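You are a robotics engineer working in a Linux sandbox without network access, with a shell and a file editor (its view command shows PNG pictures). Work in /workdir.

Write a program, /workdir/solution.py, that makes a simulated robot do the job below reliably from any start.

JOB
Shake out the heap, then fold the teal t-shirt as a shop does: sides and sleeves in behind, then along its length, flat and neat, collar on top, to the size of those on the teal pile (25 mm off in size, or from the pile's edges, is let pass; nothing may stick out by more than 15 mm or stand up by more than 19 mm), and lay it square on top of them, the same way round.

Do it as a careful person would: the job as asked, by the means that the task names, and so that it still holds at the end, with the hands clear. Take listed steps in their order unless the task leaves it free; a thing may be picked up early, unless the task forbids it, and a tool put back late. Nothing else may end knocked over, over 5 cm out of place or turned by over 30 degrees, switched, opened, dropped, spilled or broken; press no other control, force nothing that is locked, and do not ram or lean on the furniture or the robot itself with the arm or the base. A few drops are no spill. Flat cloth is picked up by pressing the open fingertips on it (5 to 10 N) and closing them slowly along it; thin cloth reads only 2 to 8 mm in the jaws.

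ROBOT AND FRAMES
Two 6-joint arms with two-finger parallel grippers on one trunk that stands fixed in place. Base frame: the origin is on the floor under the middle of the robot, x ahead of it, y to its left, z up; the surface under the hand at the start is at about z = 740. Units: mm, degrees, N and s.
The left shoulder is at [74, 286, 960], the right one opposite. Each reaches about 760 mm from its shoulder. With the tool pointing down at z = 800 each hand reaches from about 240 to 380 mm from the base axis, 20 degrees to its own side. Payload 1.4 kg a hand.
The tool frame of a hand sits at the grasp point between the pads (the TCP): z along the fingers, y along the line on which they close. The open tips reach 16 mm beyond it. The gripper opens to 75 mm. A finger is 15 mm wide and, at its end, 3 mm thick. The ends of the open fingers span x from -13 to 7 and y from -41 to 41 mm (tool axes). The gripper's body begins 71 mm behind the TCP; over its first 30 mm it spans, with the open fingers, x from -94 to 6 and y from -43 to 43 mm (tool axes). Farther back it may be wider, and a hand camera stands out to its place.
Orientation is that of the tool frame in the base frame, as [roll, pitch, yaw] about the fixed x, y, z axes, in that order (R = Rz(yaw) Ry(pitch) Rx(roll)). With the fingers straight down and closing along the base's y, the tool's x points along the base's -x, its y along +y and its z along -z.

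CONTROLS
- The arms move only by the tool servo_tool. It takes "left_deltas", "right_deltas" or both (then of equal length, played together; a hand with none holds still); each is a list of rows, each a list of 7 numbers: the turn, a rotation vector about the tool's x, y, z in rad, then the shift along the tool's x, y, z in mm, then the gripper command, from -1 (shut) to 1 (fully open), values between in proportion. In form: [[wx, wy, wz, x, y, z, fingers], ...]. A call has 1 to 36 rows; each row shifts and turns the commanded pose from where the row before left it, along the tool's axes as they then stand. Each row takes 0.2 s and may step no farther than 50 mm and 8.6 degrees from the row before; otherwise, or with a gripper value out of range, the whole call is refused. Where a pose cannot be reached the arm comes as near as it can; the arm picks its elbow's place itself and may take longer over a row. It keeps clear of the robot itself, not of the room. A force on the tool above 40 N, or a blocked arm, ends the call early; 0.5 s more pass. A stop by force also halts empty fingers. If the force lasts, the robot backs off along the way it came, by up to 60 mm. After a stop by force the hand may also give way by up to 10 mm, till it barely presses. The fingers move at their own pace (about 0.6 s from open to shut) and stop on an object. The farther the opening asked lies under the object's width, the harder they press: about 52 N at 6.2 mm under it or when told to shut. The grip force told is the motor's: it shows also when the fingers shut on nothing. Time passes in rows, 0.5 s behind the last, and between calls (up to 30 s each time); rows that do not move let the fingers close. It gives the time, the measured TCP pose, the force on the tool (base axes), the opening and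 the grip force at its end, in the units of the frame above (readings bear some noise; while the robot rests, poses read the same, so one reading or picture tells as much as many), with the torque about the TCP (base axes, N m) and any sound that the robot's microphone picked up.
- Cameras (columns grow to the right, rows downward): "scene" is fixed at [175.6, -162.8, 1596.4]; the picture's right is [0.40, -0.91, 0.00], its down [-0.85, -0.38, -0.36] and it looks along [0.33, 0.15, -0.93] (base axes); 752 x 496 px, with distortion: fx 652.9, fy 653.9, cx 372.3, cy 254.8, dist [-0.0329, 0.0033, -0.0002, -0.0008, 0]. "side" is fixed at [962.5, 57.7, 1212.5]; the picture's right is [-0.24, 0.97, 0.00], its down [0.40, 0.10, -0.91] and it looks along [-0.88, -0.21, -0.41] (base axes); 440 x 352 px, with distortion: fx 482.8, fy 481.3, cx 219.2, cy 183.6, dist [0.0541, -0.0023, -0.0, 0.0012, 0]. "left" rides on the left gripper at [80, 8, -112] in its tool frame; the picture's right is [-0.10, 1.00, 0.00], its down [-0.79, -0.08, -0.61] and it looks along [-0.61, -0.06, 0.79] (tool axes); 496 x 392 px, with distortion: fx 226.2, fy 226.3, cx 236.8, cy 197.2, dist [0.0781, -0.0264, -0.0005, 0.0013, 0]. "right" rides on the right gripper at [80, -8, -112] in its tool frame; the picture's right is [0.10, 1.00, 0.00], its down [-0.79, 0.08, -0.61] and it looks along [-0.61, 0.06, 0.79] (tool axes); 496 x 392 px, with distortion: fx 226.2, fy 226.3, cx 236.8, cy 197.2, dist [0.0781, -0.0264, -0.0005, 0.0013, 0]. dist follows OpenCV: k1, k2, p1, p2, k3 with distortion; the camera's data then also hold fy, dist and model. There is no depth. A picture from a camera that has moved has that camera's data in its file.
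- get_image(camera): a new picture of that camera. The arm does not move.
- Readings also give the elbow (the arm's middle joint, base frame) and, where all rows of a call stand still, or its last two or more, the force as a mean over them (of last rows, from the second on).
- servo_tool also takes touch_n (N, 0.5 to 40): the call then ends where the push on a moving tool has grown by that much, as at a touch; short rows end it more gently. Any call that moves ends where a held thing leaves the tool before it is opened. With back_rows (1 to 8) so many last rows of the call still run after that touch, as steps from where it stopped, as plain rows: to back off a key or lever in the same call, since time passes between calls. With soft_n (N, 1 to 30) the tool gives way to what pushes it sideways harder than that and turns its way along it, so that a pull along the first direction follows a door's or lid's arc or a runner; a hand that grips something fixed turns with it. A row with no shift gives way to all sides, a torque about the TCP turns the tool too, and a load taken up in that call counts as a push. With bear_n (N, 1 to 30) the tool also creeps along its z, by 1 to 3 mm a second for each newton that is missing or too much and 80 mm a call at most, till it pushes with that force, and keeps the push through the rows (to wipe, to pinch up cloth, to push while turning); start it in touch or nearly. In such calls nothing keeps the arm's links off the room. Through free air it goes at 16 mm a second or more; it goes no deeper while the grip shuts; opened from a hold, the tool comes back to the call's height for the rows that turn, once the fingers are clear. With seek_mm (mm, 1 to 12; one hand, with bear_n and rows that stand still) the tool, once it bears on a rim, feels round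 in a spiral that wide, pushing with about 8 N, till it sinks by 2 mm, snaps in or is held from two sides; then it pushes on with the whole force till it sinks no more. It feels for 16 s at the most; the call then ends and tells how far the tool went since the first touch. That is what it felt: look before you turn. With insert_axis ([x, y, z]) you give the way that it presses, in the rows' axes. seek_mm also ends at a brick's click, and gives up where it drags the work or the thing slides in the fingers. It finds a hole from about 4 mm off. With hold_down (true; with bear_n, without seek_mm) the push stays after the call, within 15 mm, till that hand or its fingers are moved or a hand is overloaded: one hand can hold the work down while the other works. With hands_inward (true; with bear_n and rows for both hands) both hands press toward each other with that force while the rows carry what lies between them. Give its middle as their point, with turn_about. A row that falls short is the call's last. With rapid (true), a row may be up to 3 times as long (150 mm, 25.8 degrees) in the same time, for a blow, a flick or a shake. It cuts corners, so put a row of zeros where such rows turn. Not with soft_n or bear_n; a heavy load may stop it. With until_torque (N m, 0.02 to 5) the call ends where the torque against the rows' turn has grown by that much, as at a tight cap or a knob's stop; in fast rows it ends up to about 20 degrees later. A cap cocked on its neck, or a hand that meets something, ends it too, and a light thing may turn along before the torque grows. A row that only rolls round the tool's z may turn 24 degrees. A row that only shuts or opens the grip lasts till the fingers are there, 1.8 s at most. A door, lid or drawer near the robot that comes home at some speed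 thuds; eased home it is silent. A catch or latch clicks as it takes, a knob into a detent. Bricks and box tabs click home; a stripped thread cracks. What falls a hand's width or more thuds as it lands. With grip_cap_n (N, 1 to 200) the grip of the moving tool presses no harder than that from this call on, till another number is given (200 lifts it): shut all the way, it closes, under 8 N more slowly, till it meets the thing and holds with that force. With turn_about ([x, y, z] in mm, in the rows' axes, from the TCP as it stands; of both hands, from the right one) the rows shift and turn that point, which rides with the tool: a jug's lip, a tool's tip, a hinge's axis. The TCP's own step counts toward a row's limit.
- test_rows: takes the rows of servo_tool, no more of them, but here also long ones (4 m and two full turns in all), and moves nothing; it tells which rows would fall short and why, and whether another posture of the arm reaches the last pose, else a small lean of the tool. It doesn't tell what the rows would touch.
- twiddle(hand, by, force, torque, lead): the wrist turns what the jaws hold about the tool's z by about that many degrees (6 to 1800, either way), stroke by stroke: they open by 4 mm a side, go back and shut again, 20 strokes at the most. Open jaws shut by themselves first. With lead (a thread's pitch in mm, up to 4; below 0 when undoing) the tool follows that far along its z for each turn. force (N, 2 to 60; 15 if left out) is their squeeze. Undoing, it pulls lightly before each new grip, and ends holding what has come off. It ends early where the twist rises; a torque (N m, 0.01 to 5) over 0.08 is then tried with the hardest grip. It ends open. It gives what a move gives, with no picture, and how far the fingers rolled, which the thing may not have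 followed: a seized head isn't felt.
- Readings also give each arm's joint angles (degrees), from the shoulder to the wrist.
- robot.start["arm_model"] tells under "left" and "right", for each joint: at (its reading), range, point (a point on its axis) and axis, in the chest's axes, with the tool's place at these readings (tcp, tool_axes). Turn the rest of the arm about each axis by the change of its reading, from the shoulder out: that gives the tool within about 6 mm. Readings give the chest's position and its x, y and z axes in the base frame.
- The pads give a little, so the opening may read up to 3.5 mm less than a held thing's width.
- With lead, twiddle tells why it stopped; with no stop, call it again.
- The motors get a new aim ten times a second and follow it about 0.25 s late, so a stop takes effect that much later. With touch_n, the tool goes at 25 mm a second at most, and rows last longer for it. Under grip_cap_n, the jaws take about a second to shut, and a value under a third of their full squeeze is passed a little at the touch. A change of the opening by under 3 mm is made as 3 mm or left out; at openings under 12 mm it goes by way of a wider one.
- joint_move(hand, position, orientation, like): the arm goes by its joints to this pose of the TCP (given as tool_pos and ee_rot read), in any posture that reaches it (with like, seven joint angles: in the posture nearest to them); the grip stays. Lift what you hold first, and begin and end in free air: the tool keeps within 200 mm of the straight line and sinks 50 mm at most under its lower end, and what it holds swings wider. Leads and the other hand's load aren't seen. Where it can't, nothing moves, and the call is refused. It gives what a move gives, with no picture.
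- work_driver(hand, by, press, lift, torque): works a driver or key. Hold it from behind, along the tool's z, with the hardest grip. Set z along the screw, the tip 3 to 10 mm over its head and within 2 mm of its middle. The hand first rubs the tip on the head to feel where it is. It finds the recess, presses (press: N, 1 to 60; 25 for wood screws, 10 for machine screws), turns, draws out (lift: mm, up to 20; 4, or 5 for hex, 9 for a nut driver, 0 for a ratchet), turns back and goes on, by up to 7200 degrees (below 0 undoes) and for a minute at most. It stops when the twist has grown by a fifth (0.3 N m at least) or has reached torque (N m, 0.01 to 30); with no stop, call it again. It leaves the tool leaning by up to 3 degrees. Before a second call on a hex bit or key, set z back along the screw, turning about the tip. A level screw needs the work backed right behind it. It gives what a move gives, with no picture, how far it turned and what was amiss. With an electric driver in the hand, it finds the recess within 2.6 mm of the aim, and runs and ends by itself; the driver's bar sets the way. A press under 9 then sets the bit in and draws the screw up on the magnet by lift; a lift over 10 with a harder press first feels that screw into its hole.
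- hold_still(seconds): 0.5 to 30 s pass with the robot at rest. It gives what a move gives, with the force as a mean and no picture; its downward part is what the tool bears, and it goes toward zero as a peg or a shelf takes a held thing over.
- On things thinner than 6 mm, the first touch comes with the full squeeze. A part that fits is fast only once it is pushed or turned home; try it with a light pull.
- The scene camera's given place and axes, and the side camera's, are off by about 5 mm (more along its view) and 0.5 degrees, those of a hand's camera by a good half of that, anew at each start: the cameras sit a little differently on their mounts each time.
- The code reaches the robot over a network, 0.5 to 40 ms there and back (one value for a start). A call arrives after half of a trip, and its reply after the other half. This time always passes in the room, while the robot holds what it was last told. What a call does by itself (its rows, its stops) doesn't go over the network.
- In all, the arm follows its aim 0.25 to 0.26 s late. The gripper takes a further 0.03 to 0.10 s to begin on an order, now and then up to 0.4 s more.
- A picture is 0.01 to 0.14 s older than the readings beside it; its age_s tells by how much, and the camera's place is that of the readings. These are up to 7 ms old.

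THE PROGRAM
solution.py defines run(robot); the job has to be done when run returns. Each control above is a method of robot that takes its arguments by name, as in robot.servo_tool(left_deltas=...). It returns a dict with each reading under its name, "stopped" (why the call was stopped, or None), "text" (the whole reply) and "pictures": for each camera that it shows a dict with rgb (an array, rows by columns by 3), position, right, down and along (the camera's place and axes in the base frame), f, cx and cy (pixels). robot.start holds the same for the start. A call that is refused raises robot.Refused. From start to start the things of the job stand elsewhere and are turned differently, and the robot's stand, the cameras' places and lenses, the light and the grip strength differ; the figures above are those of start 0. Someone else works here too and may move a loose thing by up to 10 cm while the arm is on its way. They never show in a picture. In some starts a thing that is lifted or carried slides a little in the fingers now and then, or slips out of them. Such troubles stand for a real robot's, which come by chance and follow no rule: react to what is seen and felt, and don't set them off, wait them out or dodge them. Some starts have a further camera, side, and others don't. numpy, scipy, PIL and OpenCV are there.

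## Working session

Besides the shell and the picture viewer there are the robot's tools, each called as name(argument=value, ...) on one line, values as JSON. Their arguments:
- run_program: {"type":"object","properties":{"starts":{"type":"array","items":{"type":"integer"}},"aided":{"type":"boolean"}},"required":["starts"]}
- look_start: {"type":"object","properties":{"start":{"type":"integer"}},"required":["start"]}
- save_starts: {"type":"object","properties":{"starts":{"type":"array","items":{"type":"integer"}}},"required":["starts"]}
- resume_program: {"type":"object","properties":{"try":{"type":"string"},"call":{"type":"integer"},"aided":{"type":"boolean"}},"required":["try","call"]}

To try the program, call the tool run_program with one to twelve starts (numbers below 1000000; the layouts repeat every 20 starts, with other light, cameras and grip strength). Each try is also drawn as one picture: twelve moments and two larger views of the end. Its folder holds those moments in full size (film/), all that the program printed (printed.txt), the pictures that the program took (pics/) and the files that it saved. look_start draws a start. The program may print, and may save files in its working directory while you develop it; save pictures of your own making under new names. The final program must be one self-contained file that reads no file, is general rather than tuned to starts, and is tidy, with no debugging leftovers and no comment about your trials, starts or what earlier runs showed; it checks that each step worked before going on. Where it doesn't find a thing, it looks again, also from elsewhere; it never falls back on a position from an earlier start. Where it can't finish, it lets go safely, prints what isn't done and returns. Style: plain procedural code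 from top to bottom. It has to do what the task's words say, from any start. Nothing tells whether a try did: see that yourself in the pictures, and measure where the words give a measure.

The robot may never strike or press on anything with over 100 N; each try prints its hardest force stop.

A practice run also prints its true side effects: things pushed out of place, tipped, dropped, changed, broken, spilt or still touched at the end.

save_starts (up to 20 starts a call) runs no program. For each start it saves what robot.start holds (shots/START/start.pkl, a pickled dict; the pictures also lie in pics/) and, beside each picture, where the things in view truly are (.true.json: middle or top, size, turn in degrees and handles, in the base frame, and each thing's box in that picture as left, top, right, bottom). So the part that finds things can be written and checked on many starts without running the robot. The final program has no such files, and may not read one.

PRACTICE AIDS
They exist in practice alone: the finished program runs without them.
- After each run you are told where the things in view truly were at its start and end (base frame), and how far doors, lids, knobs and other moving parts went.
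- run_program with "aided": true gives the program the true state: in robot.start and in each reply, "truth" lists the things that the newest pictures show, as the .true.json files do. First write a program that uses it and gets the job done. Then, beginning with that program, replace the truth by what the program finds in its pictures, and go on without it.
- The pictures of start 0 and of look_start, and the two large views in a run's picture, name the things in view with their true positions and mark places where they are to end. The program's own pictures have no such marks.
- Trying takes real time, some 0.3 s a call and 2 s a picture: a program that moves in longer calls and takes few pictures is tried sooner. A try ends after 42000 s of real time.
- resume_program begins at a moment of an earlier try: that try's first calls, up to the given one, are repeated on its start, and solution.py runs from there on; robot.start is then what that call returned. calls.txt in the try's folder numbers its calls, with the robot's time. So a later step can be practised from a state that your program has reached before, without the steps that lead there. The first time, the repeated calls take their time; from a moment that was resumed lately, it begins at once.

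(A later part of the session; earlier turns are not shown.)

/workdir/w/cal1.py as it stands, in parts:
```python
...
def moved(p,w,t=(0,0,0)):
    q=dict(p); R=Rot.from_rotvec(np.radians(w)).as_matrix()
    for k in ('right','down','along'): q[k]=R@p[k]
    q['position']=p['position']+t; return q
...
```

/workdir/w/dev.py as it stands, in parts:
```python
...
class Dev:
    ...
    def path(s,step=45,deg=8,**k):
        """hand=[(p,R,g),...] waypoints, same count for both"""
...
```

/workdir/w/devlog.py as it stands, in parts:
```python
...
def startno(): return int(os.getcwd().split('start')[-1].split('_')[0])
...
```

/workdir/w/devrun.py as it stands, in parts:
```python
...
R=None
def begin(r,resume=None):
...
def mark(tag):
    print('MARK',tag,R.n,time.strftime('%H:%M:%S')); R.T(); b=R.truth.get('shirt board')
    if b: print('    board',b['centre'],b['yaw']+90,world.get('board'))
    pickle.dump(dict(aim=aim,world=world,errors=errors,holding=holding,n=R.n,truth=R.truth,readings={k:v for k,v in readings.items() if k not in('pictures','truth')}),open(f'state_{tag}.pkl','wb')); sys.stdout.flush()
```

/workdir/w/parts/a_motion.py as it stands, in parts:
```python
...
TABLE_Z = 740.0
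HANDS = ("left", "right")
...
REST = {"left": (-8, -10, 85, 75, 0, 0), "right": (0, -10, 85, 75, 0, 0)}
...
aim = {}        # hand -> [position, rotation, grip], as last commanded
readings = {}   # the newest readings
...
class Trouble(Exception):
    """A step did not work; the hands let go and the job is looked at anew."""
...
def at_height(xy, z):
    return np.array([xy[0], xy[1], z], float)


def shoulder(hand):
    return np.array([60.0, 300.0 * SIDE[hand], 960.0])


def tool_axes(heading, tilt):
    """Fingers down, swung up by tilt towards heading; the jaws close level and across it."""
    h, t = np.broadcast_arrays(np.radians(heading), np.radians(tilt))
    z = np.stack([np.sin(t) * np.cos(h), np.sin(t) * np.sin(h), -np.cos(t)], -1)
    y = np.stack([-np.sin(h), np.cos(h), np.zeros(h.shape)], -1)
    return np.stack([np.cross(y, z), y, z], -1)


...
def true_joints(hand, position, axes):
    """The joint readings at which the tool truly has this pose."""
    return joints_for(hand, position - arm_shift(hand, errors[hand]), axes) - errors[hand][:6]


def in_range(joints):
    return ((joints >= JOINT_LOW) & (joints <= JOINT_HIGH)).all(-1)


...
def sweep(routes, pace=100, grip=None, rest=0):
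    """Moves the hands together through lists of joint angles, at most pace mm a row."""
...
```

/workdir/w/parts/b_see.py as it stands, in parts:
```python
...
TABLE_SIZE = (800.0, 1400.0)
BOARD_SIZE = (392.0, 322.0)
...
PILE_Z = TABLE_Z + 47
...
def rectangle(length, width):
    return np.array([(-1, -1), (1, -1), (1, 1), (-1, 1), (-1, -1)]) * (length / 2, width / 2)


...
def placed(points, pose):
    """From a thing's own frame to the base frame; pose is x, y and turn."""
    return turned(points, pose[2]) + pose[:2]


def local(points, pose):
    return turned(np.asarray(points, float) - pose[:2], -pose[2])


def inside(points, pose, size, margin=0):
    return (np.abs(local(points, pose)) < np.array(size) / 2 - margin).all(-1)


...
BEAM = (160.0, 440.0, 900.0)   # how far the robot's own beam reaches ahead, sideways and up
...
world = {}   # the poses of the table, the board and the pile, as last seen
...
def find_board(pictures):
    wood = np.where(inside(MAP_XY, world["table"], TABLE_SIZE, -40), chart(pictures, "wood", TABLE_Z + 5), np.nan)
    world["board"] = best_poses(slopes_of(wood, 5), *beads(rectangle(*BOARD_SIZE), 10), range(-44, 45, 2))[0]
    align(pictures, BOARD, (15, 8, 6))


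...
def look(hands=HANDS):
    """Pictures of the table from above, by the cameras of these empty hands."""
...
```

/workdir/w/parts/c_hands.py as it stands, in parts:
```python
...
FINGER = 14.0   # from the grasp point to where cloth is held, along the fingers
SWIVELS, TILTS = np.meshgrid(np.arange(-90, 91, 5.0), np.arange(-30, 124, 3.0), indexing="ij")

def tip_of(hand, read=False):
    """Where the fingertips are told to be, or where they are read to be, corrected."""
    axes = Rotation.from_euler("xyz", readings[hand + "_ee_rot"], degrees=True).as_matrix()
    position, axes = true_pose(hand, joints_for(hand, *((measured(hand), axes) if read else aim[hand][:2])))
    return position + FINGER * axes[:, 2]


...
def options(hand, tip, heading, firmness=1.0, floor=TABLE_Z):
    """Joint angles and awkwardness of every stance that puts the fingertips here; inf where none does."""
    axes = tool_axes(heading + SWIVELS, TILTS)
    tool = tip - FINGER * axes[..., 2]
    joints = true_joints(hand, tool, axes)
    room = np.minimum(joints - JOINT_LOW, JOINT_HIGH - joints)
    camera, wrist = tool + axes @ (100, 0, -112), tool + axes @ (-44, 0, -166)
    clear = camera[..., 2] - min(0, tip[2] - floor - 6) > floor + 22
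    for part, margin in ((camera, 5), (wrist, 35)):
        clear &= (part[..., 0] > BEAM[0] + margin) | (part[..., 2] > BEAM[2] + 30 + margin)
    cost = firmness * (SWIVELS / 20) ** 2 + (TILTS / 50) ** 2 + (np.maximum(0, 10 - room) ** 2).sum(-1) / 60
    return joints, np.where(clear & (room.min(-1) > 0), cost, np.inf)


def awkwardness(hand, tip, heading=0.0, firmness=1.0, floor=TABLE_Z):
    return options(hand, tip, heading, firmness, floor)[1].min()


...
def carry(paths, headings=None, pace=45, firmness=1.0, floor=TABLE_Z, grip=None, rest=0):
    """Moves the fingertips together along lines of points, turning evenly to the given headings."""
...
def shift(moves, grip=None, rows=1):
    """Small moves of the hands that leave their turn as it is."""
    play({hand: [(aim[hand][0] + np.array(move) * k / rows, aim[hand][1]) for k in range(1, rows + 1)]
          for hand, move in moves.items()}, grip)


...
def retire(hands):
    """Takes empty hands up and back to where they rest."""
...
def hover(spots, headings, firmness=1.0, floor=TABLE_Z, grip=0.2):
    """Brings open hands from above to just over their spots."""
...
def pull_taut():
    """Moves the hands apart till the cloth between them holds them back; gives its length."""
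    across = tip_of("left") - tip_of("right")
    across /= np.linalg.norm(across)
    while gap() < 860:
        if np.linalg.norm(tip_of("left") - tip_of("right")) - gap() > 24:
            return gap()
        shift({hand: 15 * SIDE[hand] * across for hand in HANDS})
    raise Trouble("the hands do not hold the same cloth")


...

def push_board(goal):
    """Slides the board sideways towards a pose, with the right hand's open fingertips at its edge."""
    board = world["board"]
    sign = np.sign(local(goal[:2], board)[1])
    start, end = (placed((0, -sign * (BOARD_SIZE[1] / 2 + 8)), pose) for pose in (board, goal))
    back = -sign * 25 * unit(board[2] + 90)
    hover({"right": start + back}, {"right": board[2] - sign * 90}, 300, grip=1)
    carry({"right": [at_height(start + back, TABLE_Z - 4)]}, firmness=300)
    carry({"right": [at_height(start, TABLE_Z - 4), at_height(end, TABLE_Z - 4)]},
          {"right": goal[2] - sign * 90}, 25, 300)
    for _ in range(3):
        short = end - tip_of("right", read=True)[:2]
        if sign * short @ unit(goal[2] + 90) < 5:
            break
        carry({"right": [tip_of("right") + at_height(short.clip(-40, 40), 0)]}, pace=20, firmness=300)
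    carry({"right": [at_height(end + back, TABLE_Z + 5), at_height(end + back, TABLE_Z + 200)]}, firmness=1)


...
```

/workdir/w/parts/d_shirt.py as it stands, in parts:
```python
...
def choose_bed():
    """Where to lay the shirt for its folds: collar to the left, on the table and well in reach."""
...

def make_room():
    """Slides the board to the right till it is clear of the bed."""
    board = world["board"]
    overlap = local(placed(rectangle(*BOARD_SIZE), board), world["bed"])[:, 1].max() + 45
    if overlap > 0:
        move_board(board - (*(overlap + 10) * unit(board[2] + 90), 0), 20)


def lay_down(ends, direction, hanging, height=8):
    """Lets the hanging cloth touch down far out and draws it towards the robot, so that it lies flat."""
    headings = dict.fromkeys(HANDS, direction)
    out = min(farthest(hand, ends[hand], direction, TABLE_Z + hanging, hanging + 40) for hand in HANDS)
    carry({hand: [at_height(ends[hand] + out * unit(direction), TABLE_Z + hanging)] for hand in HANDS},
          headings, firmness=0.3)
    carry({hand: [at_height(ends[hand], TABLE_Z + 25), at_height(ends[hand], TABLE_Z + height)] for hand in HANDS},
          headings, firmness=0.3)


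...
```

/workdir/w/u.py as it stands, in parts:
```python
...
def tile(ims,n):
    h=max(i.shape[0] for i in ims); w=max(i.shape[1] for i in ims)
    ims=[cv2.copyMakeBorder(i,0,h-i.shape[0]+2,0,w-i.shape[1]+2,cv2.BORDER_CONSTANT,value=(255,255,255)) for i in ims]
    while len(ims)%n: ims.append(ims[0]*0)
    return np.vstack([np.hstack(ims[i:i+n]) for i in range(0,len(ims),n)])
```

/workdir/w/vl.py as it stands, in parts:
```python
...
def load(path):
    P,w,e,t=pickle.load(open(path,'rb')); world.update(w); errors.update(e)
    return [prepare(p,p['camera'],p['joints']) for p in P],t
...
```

View /workdir/w/o.png

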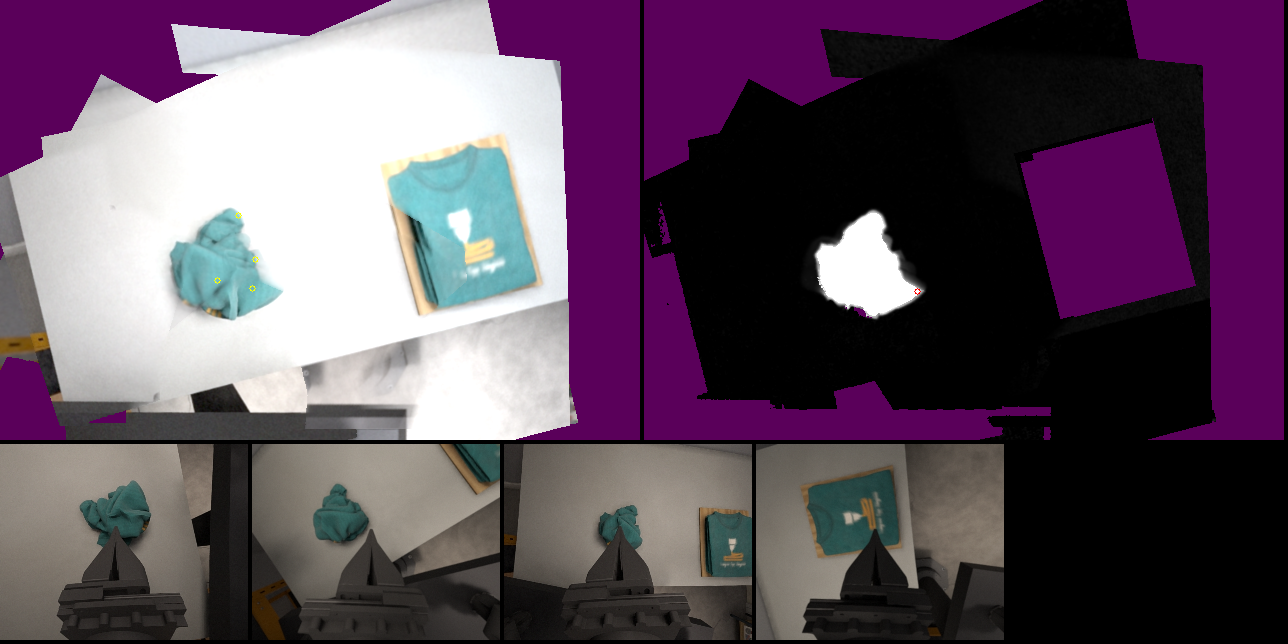

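```bash
cd /workdir; python3 - <<'E'
import re
p='w/parts/c_hands.py'; s=open(p).read()
i=s.index('def push_board(goal)')
s=s[:i]+'''def board_push(start, goal, back, z):
    """Joint angles of the right arm with the fingertips behind the board, which goes from start to goal."""
    way = local(goal[:2], start)
    way = way / abs(way[1])
    way[0] = np.clip(way[0], -SLANT, SLANT)
    axes = tool_axes(start[2] - 90, 24 if way[1] < 0 else 0)
    return [true_joints("right", at_height(placed(-way * (BOARD_SIZE[1] / 2 + 8 + back), pose), z)
                        - FINGER * axes[:, 2], axes)
            for pose in np.linspace(start, placed_pose(way * abs(local(goal[:2], start)[1]), start), 6)]


def placed_pose(point, pose):
    return np.array([*placed(point, pose), pose[2]])


def push_board(goal):
    """Slides the board sideways towards a place, with the right hand's open fingertips at its edge."""
    board = world["board"]
    sweep({"right": [board_push(board, goal, 25, TABLE_Z + height)[0] for height in (180, 100)]}, grip=1)
    sweep({"right": [board_push(board, goal, 25, TABLE_Z + height)[0] for height in (30, -2)]}, pace=25)
    sweep({"right": board_push(board, goal, -6, TABLE_Z)}, pace=20)
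    sweep({"right": [board_push(board, goal, 25, TABLE_Z + height)[-1] for height in (10, 100, 180)]}, pace=50)


def move_board(goal, tolerance):
    """Pushes the board till it is seen to lie at the goal."""
    for _ in range(4):
        if abs(local(goal[:2], world["board"])[1]) < tolerance:
            return
        push_board(goal)
        sweep({"right": [REST["right"]]})
        find_board(look())
        sweep({hand: [REST[hand]] for hand in HANDS})
    raise Trouble("the board would not slide to its place")
'''
s=s.replace('''SWIVELS, TILTS =''','''SLANT = 0.42   # how far off square the board can be pushed
SWIVELS, TILTS =''')
s=s.replace('''        clear &= (part[..., 0] > BEAM[0] + margin) | (part[..., 2] > BEAM[2] + 30 + margin)
''','''        clear &= (part[..., 0] > BEAM[0] + margin) | (part[..., 2] > BEAM[2] + 30 + margin)
        clear &= local(part[..., :2], world["table"])[..., 1] < TABLE_SIZE[1] / 2 + 50 - margin
''')
s=s.replace('''        shift({hand: 15 * SIDE[hand] * across for hand in HANDS})
''','''        carry({hand: [tip_of(hand) + 16 * SIDE[hand] * across] for hand in HANDS}, firmness=0.3)
''')
open(p,'w').write(s)
p='w/parts/d_shirt.py'; s=open(p).read()
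i=s.index('def make_room'); j=s.index('def lay_down')
s=s[:i]+'''def board_places(side):
    """Places on the table to which the board can be pushed from where it belongs, the nearest first."""
    for distance in range(0, 520, 10):
        for slant in sorted(np.linspace(-0.9, 0.9, 9) * SLANT, key=abs):
            pose = placed_pose(distance * np.array([slant, side]), world["home"])
            if inside(placed(rectangle(*BOARD_SIZE), pose), world["table"], TABLE_SIZE, -25).all():
                yield pose


def make_room():
    """Slides the board to the right till it is clear of the bed, but still in reach."""
    def pushable(pose):
        return in_range(np.array(board_push(pose, placed_pose((0, 100), pose), 60, TABLE_Z))).all()

    clear = [pose for pose in board_places(-1)
             if local(placed(rectangle(*BOARD_SIZE), pose), world["bed"])[:, 1].max() < -55]
    move_board(next(filter(pushable, clear), clear[0]), 20)


def bring_board():
    """Slides the board to where both hands can lay the shirt on the pile."""
    def reachable(pose):
        return all(awkwardness(hand, at_height(placed((230, 135 * SIDE[hand]), pose), PILE_Z + 380), pose[2], 0.3) < 6
                   and awkwardness(hand, at_height(placed((-190, 135 * SIDE[hand]), pose), PILE_Z + 10), pose[2], 0.3, PILE_Z) < 6
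                   for hand in HANDS)

    goal = next(filter(reachable, board_places(1)), None)
    if goal is None:
        raise Trouble("there is no place for the board that both hands reach")
    move_board(goal, 20)


'''+s[j:]
open(p,'w').write(s)
E
cat > w/t2.py <<'E'
from vl import *
import d_shirt as d, time
for s in (20,21,22,24,25,27,29,32,33,34,38,39):
    w,e=pickle.load(open(f'cal_{s}.pkl','rb')); world.update(w); errors.update(e); world['home']=world['board']; world['bed']=choose_bed()
    G=[]; d.move_board=lambda g,t:G.append(g)
    t=time.time(); make_room()
    try: bring_board()
    except Trouble as x: G.append(np.zeros(3))
    h=world['home']; 
    def ok(a,b):
        if abs(local(b[:2],a)[1])<1: return '-'
        J=np.array(sum([board_push(a,b,k,740+z) for k,z in((25,180),(25,0),(-6,0))],[])); return np.minimum(J-JOINT_LOW,JOINT_HIGH-J).min(0).round()
    print(s,world['table'],'bed',world['bed'],'home',h,*G,round(time.time()-t,1)); print('      ',ok(h,G[0]),ok(G[0],G[1]),ok(G[1],h))
E
cd w; python3 t2.py
```

```text
20 [ 554.4 -423.   -14.6] bed [ 380. -430.   -8.] home [ 362.2 -516.2  -13.8] [ 326.4 -661.9  -13.8] [ 375.3 -272.3  -13.8] 0.6
       [71. 74. 55.  9. 55.  9.] [ 31.  25. -13. -15.  79.  42.] [ 63.  59.  31. -14.  56. -29.]
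21 [ 539.6 -382.8   -7.8] bed [ 380. -410.    0.] home [ 363.7 -507.2   -8.8] [ 340.8 -655.4   -8.8] [ 328.2 -339.8   -8.8] 0.5
       [72. 80. 47. 15. 56. 12.] [ 34.  25. -13. -11.  80.  60.] [ 58.  79.  33.   3.  56. -29.]
22 [ 549.4 -372.7   -3.8] bed [ 375. -400.    0.] home [ 388.1 -548.3    5.3] [ 396.3 -637.9    5.3] [ 358.3 -390.3    5.3] 0.6
       [74. 81. 38. 29. 58. 35.] [ 41.  25. -13. -11.  79.  72.] [72. 79. 33. 14. 57. -2.]
24 [ 535.8 -423.8  -12. ] bed [ 375. -450.   -4.] home [ 343.  -600.5   -5.7] [ 336.1 -670.2   -5.7] [ 344.4 -349.4   -5.7] 0.7
       [70. 80. 45. 22. 55. 33.] [ 34.  25. -13. -16.  78.  62.] [ 68.  75.  40.   1.  54. -15.]
25 [ 524.2 -399.2   -9. ] bed [ 375. -440.    0.] home [ 344.2 -551.5  -11.8] [ 341.4 -694.   -11.8] [ 312.9 -350.8  -11.8] 0.5
       [67. 77. 44. 14. 57. 20.] [ 34.  25. -13. -16.  79.  62.] [ 61.  80.  35.  -1.  57. -25.]
27 [ 521.7 -416.4  -12. ] bed [ 375. -440.   -3.] home [ 329.4 -583.     0.7] [ 330.5 -673.     0.7] [ 327.2 -393.     0.7] 0.6
       [63. 74. 28. 30. 59. 37.] [ 31.  25. -13. -10.  78.  73.] [72. 74. 28. 13. 58. -8.]
29 [ 536.8 -385.    -7.5] bed [ 375. -410.    0.] home [ 362.6 -573.9  -10.6] [ 346.  -662.3  -10.6] [ 339.1 -315.1  -10.6] 0.8
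       [72. 78. 53. 18. 55. 24.] [ 34.  25. -13. -12.  79.  56.] [ 60.  74.  39.  -1.  55. -27.]
32 [ 648.3 -148.8   14.1] bed [ 445. -330.    6.] home [ 548.3 -381.5   13. ] [ 588.7 -556.9   13. ] [ 503.2 -299.5   13. ] 0.4
       [82. 50.  9. -7. 55. 22.] [ 62.  24. -13. -15.  79.  61.] [69. 64. 45. -1. 55.  8.]
33 [ 645.7 -194.3    9.8] bed [ 425. -330.    4.] home [ 575.6 -346.2   16.5] [ 578.2 -574.8   16.5] [ 517.4 -269.5   16.5] 0.6
       [ 80.  28. -13. -15.  57.  21.] [ 58.  25. -13. -12.  79.  61.] [65. 66. 48.  5. 57.  5.]
34 [ 650.3 -170.8   12.3] bed [ 435. -330.    5.] home [ 518.2 -383.6    9.4] [ 530.1 -553.9    9.4] [ 469.9 -300.4    9.4] 0.3
       [82. 56. 20. -4. 56. 19.] [ 57.  25. -13. -15.  80.  62.] [65. 72. 58.  3. 56.  1.]
38 [ 637.7 -214.6   10. ] bed [ 410. -340.    3.] home [ 515.4 -419.9   18.7] [ 509.  -601.6   18.7] [ 467.9 -362.1   18.7] 0.4
       [84. 62. 33. 12. 56. 34.] [ 51.  25. -14.  -9.  80.  82.] [71. 82. 38. 20. 56. 20.]
39 [ 664.4 -174.6   11.9] bed [ 445. -330.    6.] home [ 539.2 -372.9   18.7] [ 567.6 -574.5   18.7] [ 509.1 -319.7   18.7] 0.6
       [80. 58. 25.  4. 56. 26.] [ 58.  25. -13. -10.  80.  70.] [71. 71. 56. 12. 56. 16.]
```

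```bash
cd /workdir; cat w/devlog.py; cat > solution.py <<'E'
import sys; sys.path.insert(0,'/workdir/w')
import devrun, devlog; from devrun import mark
from d_shirt import *
import d_shirt as d, traceback
def stroke(board, move, inset, depth):
    way=np.array(move,float); along=way[0]/way[1]*(161-inset)
    def J(k,back,z):
        pose=placed_pose(k*way,board)
        axes=tool_axes(board[2],8)
        tip=at_height(placed((along,161-inset+39+back),pose),z)
        return true_joints('right',tip-FINGER*axes[:,2],axes)
    back=15 if inset<0 else 0
    top=TABLE_Z+(0 if inset<0 else 8)
    sweep({'right':[J(0,back,z) for z in (920,840)]},grip=1)
    sweep({'right':[J(0,back,top+15)]},pace=25,rest=1)
    print('tip',local(tip_of('right',True)[:2],board),tip_of('right',True)[2])
    sweep({'right':[J(0,back,top-depth)]},pace=10)
    print('tip',local(tip_of('right',True)[:2],board),tip_of('right',True)[2])
    devrun.R.get_image(camera='right')
    for k in (0.25,0.5,0.75,1): sweep({'right':[J(k,0,top-depth)]},pace=20)
    devrun.R.get_image(camera='right')
    sweep({'right':[J(1,back,z) for z in (top+20,840,920)]},pace=50)
    sweep({'right':[REST['right']]}); find_board(look()); sweep({h:[REST[h]] for h in HANDS}); mark('x')
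    print({k:(v['centre'],v['yaw']) for k,v in devrun.R.truth.items() if 'folded' in k})
def run(r):
    s=devlog.startno()
    devrun.begin(r,f'/workdir/runs/011_start{s}/state_cal.pkl')
    try:
        b=world['board']
        stroke(b,(-20,-120),-3,0)
        stroke(world['board'],(0,300),7,22)
        stroke(world['board'],(60,-180),-3,0)
    except Exception: traceback.print_exc(file=sys.stdout)
E
```

```text
import time,sys,os,numpy as np,json
class Tap:
    """logs every call of the robot"""
    def __init__(s,robot,core):
        s.r=robot; s.core=core; s.start=robot.start; s.Refused=robot.Refused; s.n=0; s.truth={}; s.note(robot.start); s.picn=0
    def note(s,r):
        for t in r.get('truth',[]) or []:
            k=t['name']
            if k.startswith('folded'): k='pile' if t['centre'][2]>768 else 'pile2'
            s.truth[k]=t
    def T(s):
        t=s.truth.get('teal t-shirt')
        if t: print('    T',[[int(v) for v in c] for c in t['own_corners']],'neck',[int(v) for v in t['neck']],'open',t['lies_open'],'top',t['top_z'])
    def __getattr__(s,name):
        f=getattr(s.r,name)
        def call(**k):
            t0=time.time(); r=f(**k); s.note(r)
            if name!='test_rows': s.n+=1
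            if 'time_s' in r and name not in('get_image','test_rows'):
                n=len(k.get('left_deltas') or k.get('right_deltas') or [])
                o=f"#{s.n} {time.time()-t0:.0f}r {r['time_s']}s {n}{'R' if k.get('rapid') else ''} {r['stopped'] or ''}"
                for h in ('left','right'):
                    if h+'_deltas' in k or name!='servo_tool':
                        p=np.array(r[h+'_tool_pos']); g=lambda v:','.join('%.0f'%x for x in v)
                        o+=f" |{h[0]} {g(p)} e{g(p-s.core.aim[h][0])} F{g(r[h+'_contact_force'])} w{r[h+'_grip_width']}"
                for l in r['text'].split('\n'):
                    if 'out of reach' in l or 'sound' in l or 'heard' in l: o+='\n   !! '+l[:250]
                print(o); sys.stdout.flush()
            return r
        return call
def startno(): return int(os.getcwd().split('start')[-1].split('_')[0])
def quiet(): sys.stdout=open('log.txt','w')
```

resume_program(try="011_start27", call=22, aided=true)

```text
start 27: the program ran to its end; ended at 44 s after 24 calls; force stops 0; side effects: shirt board was pushed out of place; picture: runs/012_start27/film.png
truly, at the start (base frame, mm): teal t-shirt middle [453.0, -151.0, 784.0], its own corners (two of the hem, then the upper outer ends) [[442.0, -245.0, 744.0], [436.0, -137.0, 742.0], [560.0, -254.0, 752.0], [381.0, -207.0, 741.0]], the middle of its top edge [505.0, -50.0, 745.0], 12% lying open; folded teal t-shirt middle [326.0, -578.0, 777.0], turned -88.0 degrees; folded teal t-shirt middle [333.0, -583.0, 758.0], turned -90.0 degrees; shirt board middle [335.0, -582.0, 744.0], turned -89.0 degrees
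truly, at the end (base frame, mm): teal t-shirt middle [453.0, -151.0, 784.0], its own corners (two of the hem, then the upper outer ends) [[442.0, -245.0, 744.0], [436.0, -137.0, 742.0], [560.0, -254.0, 752.0], [381.0, -207.0, 741.0]], the middle of its top edge [505.0, -50.0, 745.0], 12% lying open; folded teal t-shirt middle [314.0, -682.0, 777.0], turned -87.0 degrees; shirt board middle [323.0, -686.0, 744.0], turned -88.0 degrees; folded teal t-shirt middle [321.0, -687.0, 758.0], turned -90.0 degrees; smoked cupboard door middle [16.0, 490.0, 1228.0], turned to 0.0 degrees (shut 0.0, open 110.0)
truly, parts that move: smoked cupboard door turns from 0 (shut) to 110 (open) degrees: 0 at the start, 0 to 0 on the way, 0 at the end
```

```bash
cd /workdir; cut -c1-220 runs/012_start27/log.txt; cat > w/t3.py <<'E'
import sys,glob,cv2; from u import tile
fs=sum([sorted(glob.glob(a)) for a in sys.argv[2:]],[]); print(fs)
cv2.imwrite('/workdir/w/o.png',tile([cv2.imread(f) for f in fs],int(sys.argv[1])))
E
ls runs/012_start27/pics/*.png
```

```text
#23 1r 19.4s 3R  |r 354,-364,857 e3,0,0 F0,-0,2 w74.6
#24 1r 20.9s 5  |r 354,-366,775 e3,-2,3 F-1,1,1 w74.6
tip [ 30.5 215.9] 757.7450685986144
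#25 1r 21.8s 2  |r 354,-366,761 e3,-2,4 F-0,0,1 w74.6
tip [ 30.4 216.2] 743.625523764439
#27 1r 23.0s 3  |r 348,-407,760 e1,6,3 F-1,2,3 w74.4
#28 1r 23.9s 2  |r 343,-436,761 e2,8,3 F-1,4,3 w74.4
#29 1r 24.8s 2  |r 339,-468,761 e2,8,3 F-1,4,4 w74.4
#30 1r 25.8s 2  |r 334,-499,761 e3,9,4 F-1,3,2 w74.4
#32 1r 27.3s 5  |r 330,-489,932 e-2,3,-5 F1,1,-1 w74.6
#33 1r 28.4s 3R  |r 336,-302,1115 e-1,-2,4 F-1,-1,-1 w74.6
#34 1r 30.8s 9R  |l 469,168,1035 e-2,-1,1 F-1,-0,0 w0.0 |r 351,-115,1104 e-0,-0,4 F-0,-1,0 w0.0
#37 2r 34.4s 15R  |l 371,88,1199 e2,-2,-6 F1,0,-1 w0.0 |r 441,-521,1091 e-3,-0,3 F-1,1,-2 w0.0
#40 2r 37.1s 8R  |l 335,261,1113 e0,-0,2 F0,-1,-0 w0.0 |r 337,-302,1112 e0,-2,1 F2,-0,2 w0.0
MARK x 40 16:28:56
    T [[442, -245, 744], [436, -137, 742], [560, -254, 752], [381, -207, 741]] neck [505, -50, 745] open 0.12 top 884.0
    board [323.0, -686.0, 744.0] 2.0 [ 319.  -684.1    1.4]
{}
#41 1r 38.5s 4R  |r 307,-509,857 e-1,-6,0 F-0,1,0 w74.8
#42 1r 40.0s 5  |r 310,-507,785 e1,-3,5 F-0,-1,2 w74.8
tip [  1.4 189.3] 767.5965800567071
#43 1r 41.3s 4  |r 309,-508,765 e1,-5,22 F-2,4,15 w74.4
tip [  0.9 188. ] 747.7798405731661
#45 2r 42.9s 5  |r 316,-482,767 e7,-58,24 F-3,-10,12 w73.6
#46 1r 44.4s 5  |r 331,-407,768 e24,-63,25 F-2,-12,15 w73.4
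Traceback (most recent call last):
  File "solution.py", line 31, in run
    stroke(world['board'],(0,300),7,22)
    ~~~~~~^^^^^^^^^^^^^^^^^^^^^^^^^^^^^
  File "solution.py", line 20, in stroke
    for k in (0.25,0.5,0.75,1): sweep({'right':[J(k,0,top-depth)]},pace=20)
                                ~~~~~^^^^^^^^^^^^^^^^^^^^^^^^^^^^^^^^^^^^^^
  File "/workdir/w/parts/a_motion.py", line 165, in sweep
    play({hand: path + path[-1:] * rest for hand, path in poses.items()}, grip)
    ~~~~^^^^^^^^^^^^^^^^^^^^^^^^^^^^^^^^^^^^^^^^^^^^^^^^^^^^^^^^^^^^^^^^^^^^^^^
  File "/workdir/w/parts/a_motion.py", line 144, in play
    raise Trouble(reply["stopped"] or "an arm fell short of its aim")
a_motion.Trouble: an arm fell short of its aim
runs/012_start27/pics/030_right.png
runs/012_start27/pics/036_right.png
runs/012_start27/pics/041_left.png
runs/012_start27/pics/042_right.png
runs/012_start27/pics/044_left.png
runs/012_start27/pics/045_right.png
runs/012_start27/pics/051_right.png
```

```bash
cd /workdir/w; python3 t3.py 3 ../runs/012_start27/pics/030_right.png ../runs/012_start27/pics/036_right.png ../runs/012_start27/pics/051_right.png
```

```text
['../runs/012_start27/pics/030_right.png', '../runs/012_start27/pics/036_right.png', '../runs/012_start27/pics/051_right.png']
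```

View /workdir/w/o.png

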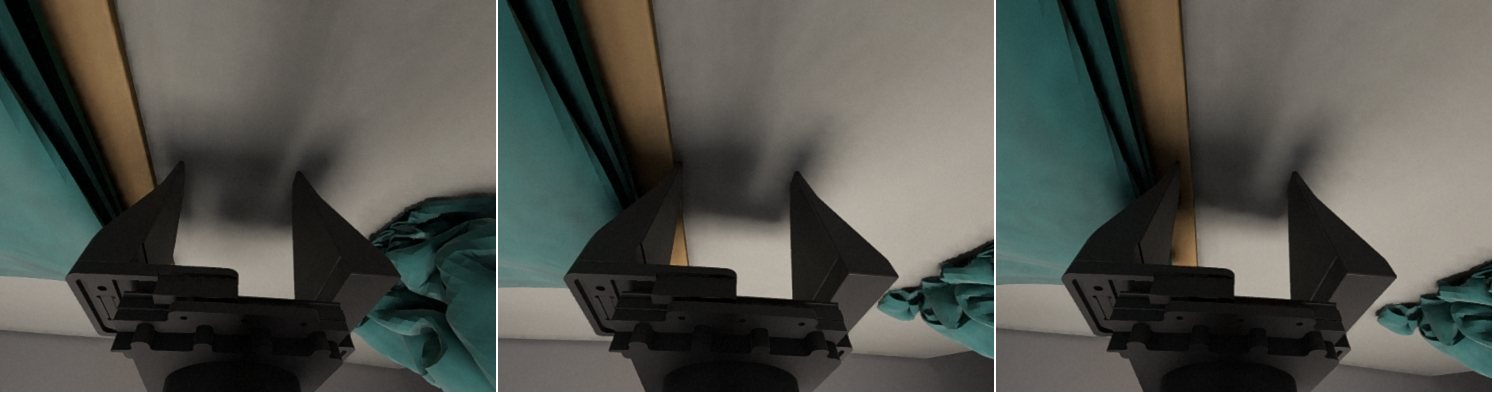

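```bash
cd /workdir; cat > solution.py <<'E'
import sys; sys.path.insert(0,'/workdir/w')
import devrun, devlog; from devrun import mark
from d_shirt import *
import d_shirt as d, traceback
def stroke(board, move, inset, depth):
    way=np.array(move,float); along=way[0]/way[1]*(161-inset)
    def J(k,back,z):
        pose=placed_pose(k*way,board)
        axes=tool_axes(board[2],8)@Rotation.from_euler('x',18,degrees=True).as_matrix()
        tip=at_height(placed((along,161-inset+back),pose),z)
        return true_joints('right',tip-16*axes[:,2],axes)
    back=15 if inset<0 else 0
    top=TABLE_Z+(0 if inset<0 else 8)
    sweep({'right':[J(0,back,z) for z in (920,840)]},grip=-1)
    sweep({'right':[J(0,back,top+15)]},pace=25,rest=1)
    print('tip',local(tip_of('right',True)[:2],board),tip_of('right',True)[2],aim['right'][1][:,2]*10)
    sweep({'right':[J(0,back,top-depth)]},pace=10)
    print('tip',local(tip_of('right',True)[:2],board),tip_of('right',True)[2])
    devrun.R.get_image(camera='right')
    try:
        for k in (0.25,0.5,0.75,1): sweep({'right':[J(k,0,top-depth)]},pace=20); print(readings['right_ee_rot'])
    except Trouble as x: print(x)
    devrun.R.get_image(camera='right')
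    carry({'right':[at_height(tip_of('right',True),920)]})
    sweep({'right':[REST['right']]}); find_board(look()); sweep({h:[REST[h]] for h in HANDS}); mark('x')
    print({k:(v['centre'],v['yaw']) for k,v in devrun.R.truth.items() if 'pile' in k})
def run(r):
    s=devlog.startno()
    devrun.begin(r,f'/workdir/runs/011_start{s}/state_cal.pkl')
    try:
        stroke(world['board'],(-20,-120),-3,0)
        stroke(world['board'],(0,120),7,12)
        stroke(world['board'],(0,120),7,20)
    except Exception: traceback.print_exc(file=sys.stdout)
E
```

```text
(no output)
```

resume_program(try="011_start27", call=22, aided=true)

```text
start 27: the program ran to its end; ended at 76 s after 54 calls; force stops 0; side effects: shirt board was pushed out of place; picture: runs/013_start27/film.png
truly, at the start (base frame, mm): teal t-shirt middle [453.0, -151.0, 784.0], its own corners (two of the hem, then the upper outer ends) [[442.0, -245.0, 744.0], [436.0, -137.0, 742.0], [560.0, -254.0, 752.0], [381.0, -207.0, 741.0]], the middle of its top edge [505.0, -50.0, 745.0], 12% lying open; folded teal t-shirt middle [326.0, -578.0, 777.0], turned -88.0 degrees; folded teal t-shirt middle [333.0, -583.0, 758.0], turned -90.0 degrees; shirt board middle [335.0, -582.0, 744.0], turned -89.0 degrees
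truly, at the end (base frame, mm): teal t-shirt middle [453.0, -151.0, 784.0], its own corners (two of the hem, then the upper outer ends) [[442.0, -245.0, 744.0], [436.0, -137.0, 742.0], [560.0, -254.0, 752.0], [381.0, -207.0, 741.0]], the middle of its top edge [505.0, -50.0, 745.0], 12% lying open; smoked cupboard door middle [16.0, 490.0, 1228.0], turned to 0.0 degrees (shut 0.0, open 110.0)
truly, parts that move: smoked cupboard door turns from 0 (shut) to 110 (open) degrees: 0 at the start, 0 to 0 on the way, 0 at the end
```

```bash
cd /workdir; cut -c1-220 runs/013_start27/log.txt | grep -v '|l'; ls runs/013_start27/pics/*.png
```

```text
#23 1r 19.6s 4R  |r 357,-395,856 e6,2,-0 F-0,0,1 w0.0
#24 1r 21.1s 5  |r 355,-397,774 e4,1,2 F1,-0,-0 w0.0
tip [ 31.7 180.3] 758.8879766044861 [ 2.2 -2.9 -9.3]
#25 1r 22.0s 2  |r 355,-397,760 e4,1,3 F-0,1,1 w0.0
tip [ 31.4 180.1] 744.1588085969395
#27 1r 23.2s 3  |r 347,-438,759 e1,7,0 F-0,3,2 w0.0
[-165.0, 14.8, 177.1]
#28 1r 24.1s 2  |r 348,-444,759 e6,34,0 F1,12,14 w0.0
[-170.3, 15.3, 177.3]
#29 1r 25.0s 2  |r 342,-492,761 e6,18,1 F-2,3,1 w0.0
[-166.8, 15.9, 177.5]
#30 1r 26.0s 2  |r 337,-522,761 e6,19,1 F-1,5,6 w0.0
[-165.7, 15.8, 177.7]
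#32 1r 27.3s 4R  |r 335,-526,932 e-2,2,-6 F-2,1,-2 w0.0
#33 1r 28.7s 4R  |r 337,-302,1115 e0,-2,3 F0,-1,-1 w0.0
MARK x 40 16:30:58
    T [[442, -245, 744], [436, -137, 742], [560, -254, 752], [381, -207, 741]] neck [505, -50, 745] open 0.12 top 884.0
    board [327.0, -677.0, 744.0] 1.0 [ 323.8 -675.2    1.3]
{'pile': ([319.0, -669.0, 777.0], -88.0), 'pile2': ([325.0, -674.0, 758.0], -90.0)}
#41 1r 38.9s 5R  |r 316,-529,861 e2,-2,2 F0,-1,0 w0.0
#42 1r 40.5s 5  |r 317,-528,786 e2,-1,3 F0,0,1 w0.0
tip [  2.3 153.9] 767.9133459864297 [ 2.2 -3.3 -9.2]
#43 1r 41.6s 3  |r 318,-530,768 e4,-3,12 F-1,3,8 w0.0
tip [  3.5 151.4] 749.7285662908457
#45 1r 42.5s 2  |r 316,-504,761 e2,-9,5 F0,0,1 w0.0
[-159.5, 15.3, 177.8]
#46 1r 43.5s 2  |r 318,-473,759 e4,-10,5 F1,-3,0 w0.0
[-160.3, 15.3, 177.5]
#47 1r 44.4s 2  |r 321,-442,758 e6,-10,4 F2,-3,1 w0.0
[-160.5, 15.5, 177.6]
#48 1r 45.3s 2  |r 321,-410,758 e7,-11,4 F1,-2,2 w0.0
[-160.8, 15.8, 177.2]
#50 1r 46.9s 5R  |r 320,-420,933 e-1,-1,-4 F1,0,0 w0.0
#51 1r 48.0s 3R  |r 335,-303,1109 e-2,-3,-2 F-0,-1,-1 w0.0
MARK x 58 16:31:15
    T [[442, -245, 744], [436, -137, 742], [560, -254, 752], [381, -207, 741]] neck [505, -50, 745] open 0.12 top 884.0
    board [327.0, -674.0, 744.0] 1.0 [ 324.1 -672.     1.2]
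{'pile': ([319.0, -666.0, 777.0], -88.0), 'pile2': ([326.0, -671.0, 758.0], -90.0)}
#59 1r 58.2s 4R  |r 316,-525,862 e1,-2,3 F1,-0,1 w0.0
#60 1r 59.7s 5  |r 318,-526,787 e3,-2,5 F-0,-1,2 w0.0
tip [  2.4 152.6] 769.3953009931022 [ 2.2 -3.3 -9.2]
#61 1r 61.0s 4  |r 318,-527,767 e2,-4,19 F-2,4,13 w0.0
tip [  2.2 150.6] 748.8812043302105
#63 1r 62.0s 2  |r 320,-520,766 e5,-27,19 F-1,-1,8 w0.0
[-154.9, 15.1, 177.6]
#64 1r 62.9s 2  |r 324,-482,758 e9,-21,12 F0,-4,3 w0.0
[-157.2, 16.2, 177.5]
#65 1r 63.8s 2  |r 325,-450,758 e11,-22,12 F1,-5,4 w0.0
[-157.5, 16.5, 177.5]
#66 1r 64.8s 2  |r 326,-417,757 e12,-21,11 F1,-4,4 w0.0
[-157.9, 16.7, 177.5]
#68 1r 66.3s 5R  |r 323,-426,933 e-3,1,-4 F-0,0,-1 w0.0
#69 1r 67.5s 3R  |r 337,-298,1108 e0,2,-3 F-0,-1,-2 w0.0
MARK x 76 16:31:31
    T [[442, -245, 744], [436, -137, 742], [560, -254, 752], [381, -207, 741]] neck [505, -50, 745] open 0.12 top 884.0
    board [329.0, -666.0, 744.0] 0.0 [ 325.3 -663.8    0.6]
{'pile': ([321.0, -658.0, 777.0], -88.0), 'pile2': ([327.0, -663.0, 758.0], -91.0)}
runs/013_start27/pics/031_right.png
runs/013_start27/pics/036_right.png
runs/013_start27/pics/041_left.png
runs/013_start27/pics/042_right.png
runs/013_start27/pics/045_left.png
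runs/013_start27/pics/046_right.png
runs/013_start27/pics/052_right.png
runs/013_start27/pics/057_right.png
runs/013_start27/pics/062_left.png
runs/013_start27/pics/063_right.png
runs/013_start27/pics/066_left.png
runs/013_start27/pics/067_right.png
runs/013_start27/pics/073_right.png
runs/013_start27/pics/079_right.png
runs/013_start27/pics/084_left.png
runs/013_start27/pics/085_right.png
runs/013_start27/pics/087_left.png
runs/013_start27/pics/088_right.png
```

```bash
cd /workdir; python3 - <<'E'
p='w/parts/c_hands.py'; s=open(p).read()
i=s.index('def board_push(start')
s=s[:i]+'''def moved(pose, step):
    """A pose shifted along its own axes."""
    return np.array([*placed(step, pose), pose[2]])


def push_line(board, goal):
    """Where a fingertip starts, meets the board's edge and ends, to push it to the goal and turn it on the way."""
    move = local(goal[:2], board)
    way = np.array([np.clip(move[0] / abs(move[1]), -SLANT, SLANT), np.sign(move[1])])
    distance = min(abs(move[1]), 220)
    lever = np.radians(goal[2] - board[2]) * 160 / np.expm1(distance / 275)
    contact = -way * (BOARD_SIZE[1] / 2 + 3) + (np.clip(lever, -45, 45) * way[1], 0)
    return placed(contact + np.outer([-16, 0, distance + 10], way), board)


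def move_board(goal, tolerance):
    """Pushes the board with the right hand's shut fingers till it is seen to lie at the goal."""
    for _ in range(5):
        board = world["board"]
        if abs(local(goal[:2], board)[1]) < tolerance:
            return
        start, contact, end = push_line(board, goal)
        hover({"right": start}, {"right": board[2]}, 10, grip=-1)
        carry({"right": [at_height(point, TABLE_Z + 1) for point in (start, end)]}, {"right": board[2]}, 15, 10)
        clear = end + start - contact
        carry({"right": [at_height(clear, TABLE_Z + 10), at_height(clear, TABLE_Z + 190)]}, firmness=3)
        retire(["right"])
        find_board(look())
        sweep({hand: [REST[hand]] for hand in HANDS})
    raise Trouble("the board would not slide to its place")
'''
open(p,'w').write(s)
p='w/parts/d_shirt.py'; s=open(p).read()
s=s.replace('placed_pose(distance * np.array([slant, side]), world["home"])','moved(world["home"], distance * np.array([slant, side]))')
i=s.index('    def pushable(pose)'); j=s.index('def bring_board')
s=s[:i]+'''    def effort(pose):
        start = push_line(pose, moved(pose, (0, 100)))[0]
        return np.linalg.norm(start - shoulder("right")[:2]) + 0.3 * np.linalg.norm(pose - world["home"])

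    move_board(min((pose for pose in board_places(-1)
                    if local(placed(rectangle(*BOARD_SIZE), pose), world["bed"])[:, 1].max() < -50), key=effort), 15)


'''+s[j:]
open(p,'w').write(s)
E
cat > w/t2.py <<'E'
from vl import *
import d_shirt as d, time
for s in (20,21,22,24,25,27,29,32,33,34,38,39):
    w,e=pickle.load(open(f'cal_{s}.pkl','rb')); world.update(w); errors.update(e); world['home']=world['board']; world['bed']=choose_bed()
    G=[]; d.move_board=lambda g,t:G.append(g)
    t=time.time(); make_room()
    try: bring_board()
    except Trouble as x: G.append(np.zeros(3))
    h=world['home']; 
    def ok(a,b):
        st=push_line(a,b)[0]; o=[]
        for z in (741,930):
            c=options('right',at_height(st,z),a[2],10)[1]; k=c.argmin(); sw,ti=SWIVELS.flat[k],TILTS.flat[k]
            o+=[(sw,ti,round(np.degrees(np.arctan(np.tan(np.radians(ti))*np.sin(np.radians(sw))))),round(c.min(),1))]
        return st,o
    print(s,world['table'],'bed',world['bed'],'home',h,*G,round(time.time()-t,1)); print('      ',ok(G[0],G[1]))
E
cd w; python3 t2.py
```

```text
20 [ 554.4 -423.   -14.6] bed [ 380. -430.   -8.] home [ 362.2 -516.2  -13.8] [ 271.4 -648.4  -13.8] [ 375.3 -272.3  -13.8] 0.3
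       (array([ 223.4, -821.9]), [(45.0, -21.0, -15, 51.3), (0.0, 42.0, 0, 0.7)])
21 [ 539.6 -382.8   -7.8] bed [ 380. -410.    0.] home [ 363.7 -507.2   -8.8] [ 279.5 -656.1   -8.8] [ 328.2 -339.8   -8.8] 0.2
       (array([ 252.1, -834. ]), [(-45.0, 21.0, -15, 50.8), (-5.0, 48.0, -6, 1.5)])
22 [ 549.4 -372.7   -3.8] bed [ 375. -400.    0.] home [ 388.1 -548.3    5.3] [ 365.3 -630.7    5.3] [ 358.3 -390.3    5.3] 0.2
       (array([ 370.5, -811. ]), [(-5.0, 45.0, -5, 2.4), (-5.0, 66.0, -11, 2.4)])
24 [ 535.8 -423.8  -12. ] bed [ 375. -450.   -4.] home [ 343.  -600.5   -5.7] [ 309.7 -667.5   -5.7] [ 344.4 -349.4   -5.7] 0.3
       (array([ 290.2, -846.5]), [(-30.0, 27.0, -14, 22.8), (-10.0, 48.0, -11, 3.8)])
25 [ 524.2 -399.2   -9. ] bed [ 375. -440.    0.] home [ 344.2 -551.5  -11.8] [ 271.8 -689.6  -11.8] [ 312.9 -350.8  -11.8] 0.3
       (array([ 250.1, -869. ]), [(-45.0, 27.0, -20, 50.9), (-15.0, 48.0, -16, 6.5)])
27 [ 521.7 -416.4  -12. ] bed [ 375. -440.   -3.] home [ 329.4 -583.     0.7] [ 300.1 -663.3    0.7] [ 327.2 -393.     0.7] 0.3
       (array([ 282.1, -843.6]), [(-40.0, 27.0, -18, 40.3), (-20.0, 48.0, -21, 10.9)])
29 [ 536.8 -385.    -7.5] bed [ 375. -410.    0.] home [ 362.6 -573.9  -10.6] [ 312.5 -656.   -10.6] [ 339.1 -315.1  -10.6] 0.4
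       (array([ 298.5, -836.5]), [(-15.0, 27.0, -8, 5.9), (-5.0, 48.0, -6, 1.5)])
32 [ 648.3 -148.8   14.1] bed [ 445. -330.    6.] home [ 548.3 -381.5   13. ] [ 523.8 -561.6   13. ] [ 503.2 -299.5   13. ] 0.2
       (array([ 538., -743.]), [(-25.0, 45.0, -23, 16.9), (0.0, 78.0, 0, 2.4)])
33 [ 645.7 -194.3    9.8] bed [ 425. -330.    4.] home [ 575.6 -346.2   16.5] [ 558.3 -580.7   16.5] [ 517.4 -269.5   16.5] 0.2
       (array([ 582.1, -761.4]), [(-90.0, -30.0, 30, inf), (-5.0, 90.0, -90, 4.8)])
34 [ 650.3 -170.8   12.3] bed [ 435. -330.    5.] home [ 518.2 -383.6    9.4] [ 514.3 -556.5    9.4] [ 469.9 -300.4    9.4] 0.2
       (array([ 545. , -733.9]), [(-15.0, 45.0, -15, 7.0), (0.0, 69.0, 0, 1.9)])
38 [ 637.7 -214.6   10. ] bed [ 410. -340.    3.] home [ 515.4 -419.9   18.7] [ 509.  -601.6   18.7] [ 467.9 -362.1   18.7] 0.1
       (array([ 539.8, -781.2]), [(-35.0, 45.0, -30, 31.7), (-5.0, 84.0, -40, 3.7)])
39 [ 664.4 -174.6   11.9] bed [ 445. -330.    6.] home [ 539.2 -372.9   18.7] [ 549.7 -580.5   18.7] [ 509.1 -319.7   18.7] 0.1
       (array([ 577.9, -761.1]), [(-90.0, -30.0, 30, inf), (-5.0, 90.0, -90, 4.4)])
```

```bash
cd /workdir; python3 - <<'E'
p='w/parts/c_hands.py'; s=open(p).read()
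s=s.replace('''        clear &= (part[..., 0] > BEAM[0] + margin) | (part[..., 2] > BEAM[2] + 30 + margin)
''','''        clear &= (np.abs(part) > np.add(BEAM, (0, 30, 30)) + margin).any(-1)
''')
open(p,'w').write(s)
p='w/parts/d_shirt.py'; s=open(p).read()
s=s.replace('def board_places(side):','def board_places(side, turn):')
s=s.replace('''            pose = moved(world["home"], distance * np.array([slant, side]))
''','''            pose = np.array([*placed(distance * np.array([slant, side]), world["home"]), turn])
''')
s=s.replace('board_places(-1)','board_places(-1, world["bed"][2])').replace('board_places(1)','board_places(1, world["home"][2])')
open(p,'w').write(s)
E
cd w; python3 t2.py
```

```text
20 [ 554.4 -423.   -14.6] bed [ 380. -430.   -8.] home [ 362.2 -516.2  -13.8] [ 283.5 -630.7   -8. ] [ 375.3 -272.3  -13.8] 0.3
       (array([ 225.5, -804.4]), [(0.0, 12.0, 0, 0.1), (0.0, 39.0, 0, 0.6)])
21 [ 539.6 -382.8   -7.8] bed [ 380. -410.    0.] home [ 363.7 -507.2   -8.8] [ 295.3 -628.2    0. ] [ 328.2 -339.8   -8.8] 0.2
       (array([ 254.8, -808.2]), [(0.0, 21.0, 0, 0.2), (0.0, 60.0, 0, 1.5)])
22 [ 549.4 -372.7   -3.8] bed [ 375. -400.    0.] home [ 388.1 -548.3    5.3] [ 368.2 -620.4    0. ] [ 358.3 -390.3    5.3] 0.2
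       (array([ 387.8, -800.4]), [(0.0, 45.0, 0, 0.8), (0.0, 63.0, 0, 1.6)])
24 [ 535.8 -423.8  -12. ] bed [ 375. -450.   -4.] home [ 343.  -600.5   -5.7] [ 314.5 -658.    -4. ] [ 344.4 -349.4   -5.7] 0.3
       (array([ 293.2, -836.9]), [(0.0, 42.0, 0, 0.7), (0.0, 63.0, 0, 1.6)])
25 [ 524.2 -399.2   -9. ] bed [ 375. -440.    0.] home [ 344.2 -551.5  -11.8] [ 291.1 -652.8    0. ] [ 312.9 -350.8  -11.8] 0.3
       (array([ 251.2, -832.8]), [(0.0, 45.0, 0, 0.8), (-5.0, 60.0, -9, 2.1)])
27 [ 521.7 -416.4  -12. ] bed [ 375. -440.   -3.] home [ 329.4 -583.     0.7] [ 303.8 -653.3   -3. ] [ 327.2 -393.     0.7] 0.2
       (array([ 296. , -833.1]), [(0.0, 45.0, 0, 0.8), (0.0, 69.0, 0, 1.9)])
29 [ 536.8 -385.    -7.5] bed [ 375. -410.    0.] home [ 362.6 -573.9  -10.6] [ 344.1 -621.2    0. ] [ 339.1 -315.1  -10.6] 0.3
       (array([ 322.8, -801.2]), [(0.0, 27.0, 0, 0.3), (0.0, 54.0, 0, 1.2)])
32 [ 648.3 -148.8   14.1] bed [ 445. -330.    6.] home [ 548.3 -381.5   13. ] [ 540.5 -537.2    6. ] [ 503.2 -299.5   13. ] 0.2
       (array([ 584.2, -713.6]), [(-30.0, 45.0, -27, 23.9), (0.0, 69.0, 0, 1.9)])
33 [ 645.7 -194.3    9.8] bed [ 425. -330.    4.] home [ 575.6 -346.2   16.5] [ 561.5 -538.1    4. ] [ 517.4 -269.5   16.5] 0.2
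       (array([ 619.1, -714.5]), [(-90.0, -30.0, 30, inf), (0.0, 75.0, 0, 2.2)])
34 [ 650.3 -170.8   12.3] bed [ 435. -330.    5.] home [ 518.2 -383.6    9.4] [ 528.7 -533.9    5. ] [ 469.9 -300.4    9.4] 0.1
       (array([ 583.3, -709.8]), [(-15.0, 45.0, -15, 7.7), (0.0, 66.0, 0, 1.7)])
38 [ 637.7 -214.6   10. ] bed [ 410. -340.    3.] home [ 515.4 -419.9   18.7] [ 510.9 -548.2    3. ] [ 467.9 -362.1   18.7] 0.1
       (array([ 596.6, -723.9]), [(-15.0, 45.0, -15, 6.6), (0.0, 63.0, 0, 1.7)])
39 [ 664.4 -174.6   11.9] bed [ 445. -330.    6.] home [ 539.2 -372.9   18.7] [ 533.7 -533.2    6. ] [ 509.1 -319.7   18.7] 0.1
       (array([ 584.1, -708.9]), [(-15.0, 45.0, -15, 6.5), (0.0, 66.0, 0, 1.7)])
```

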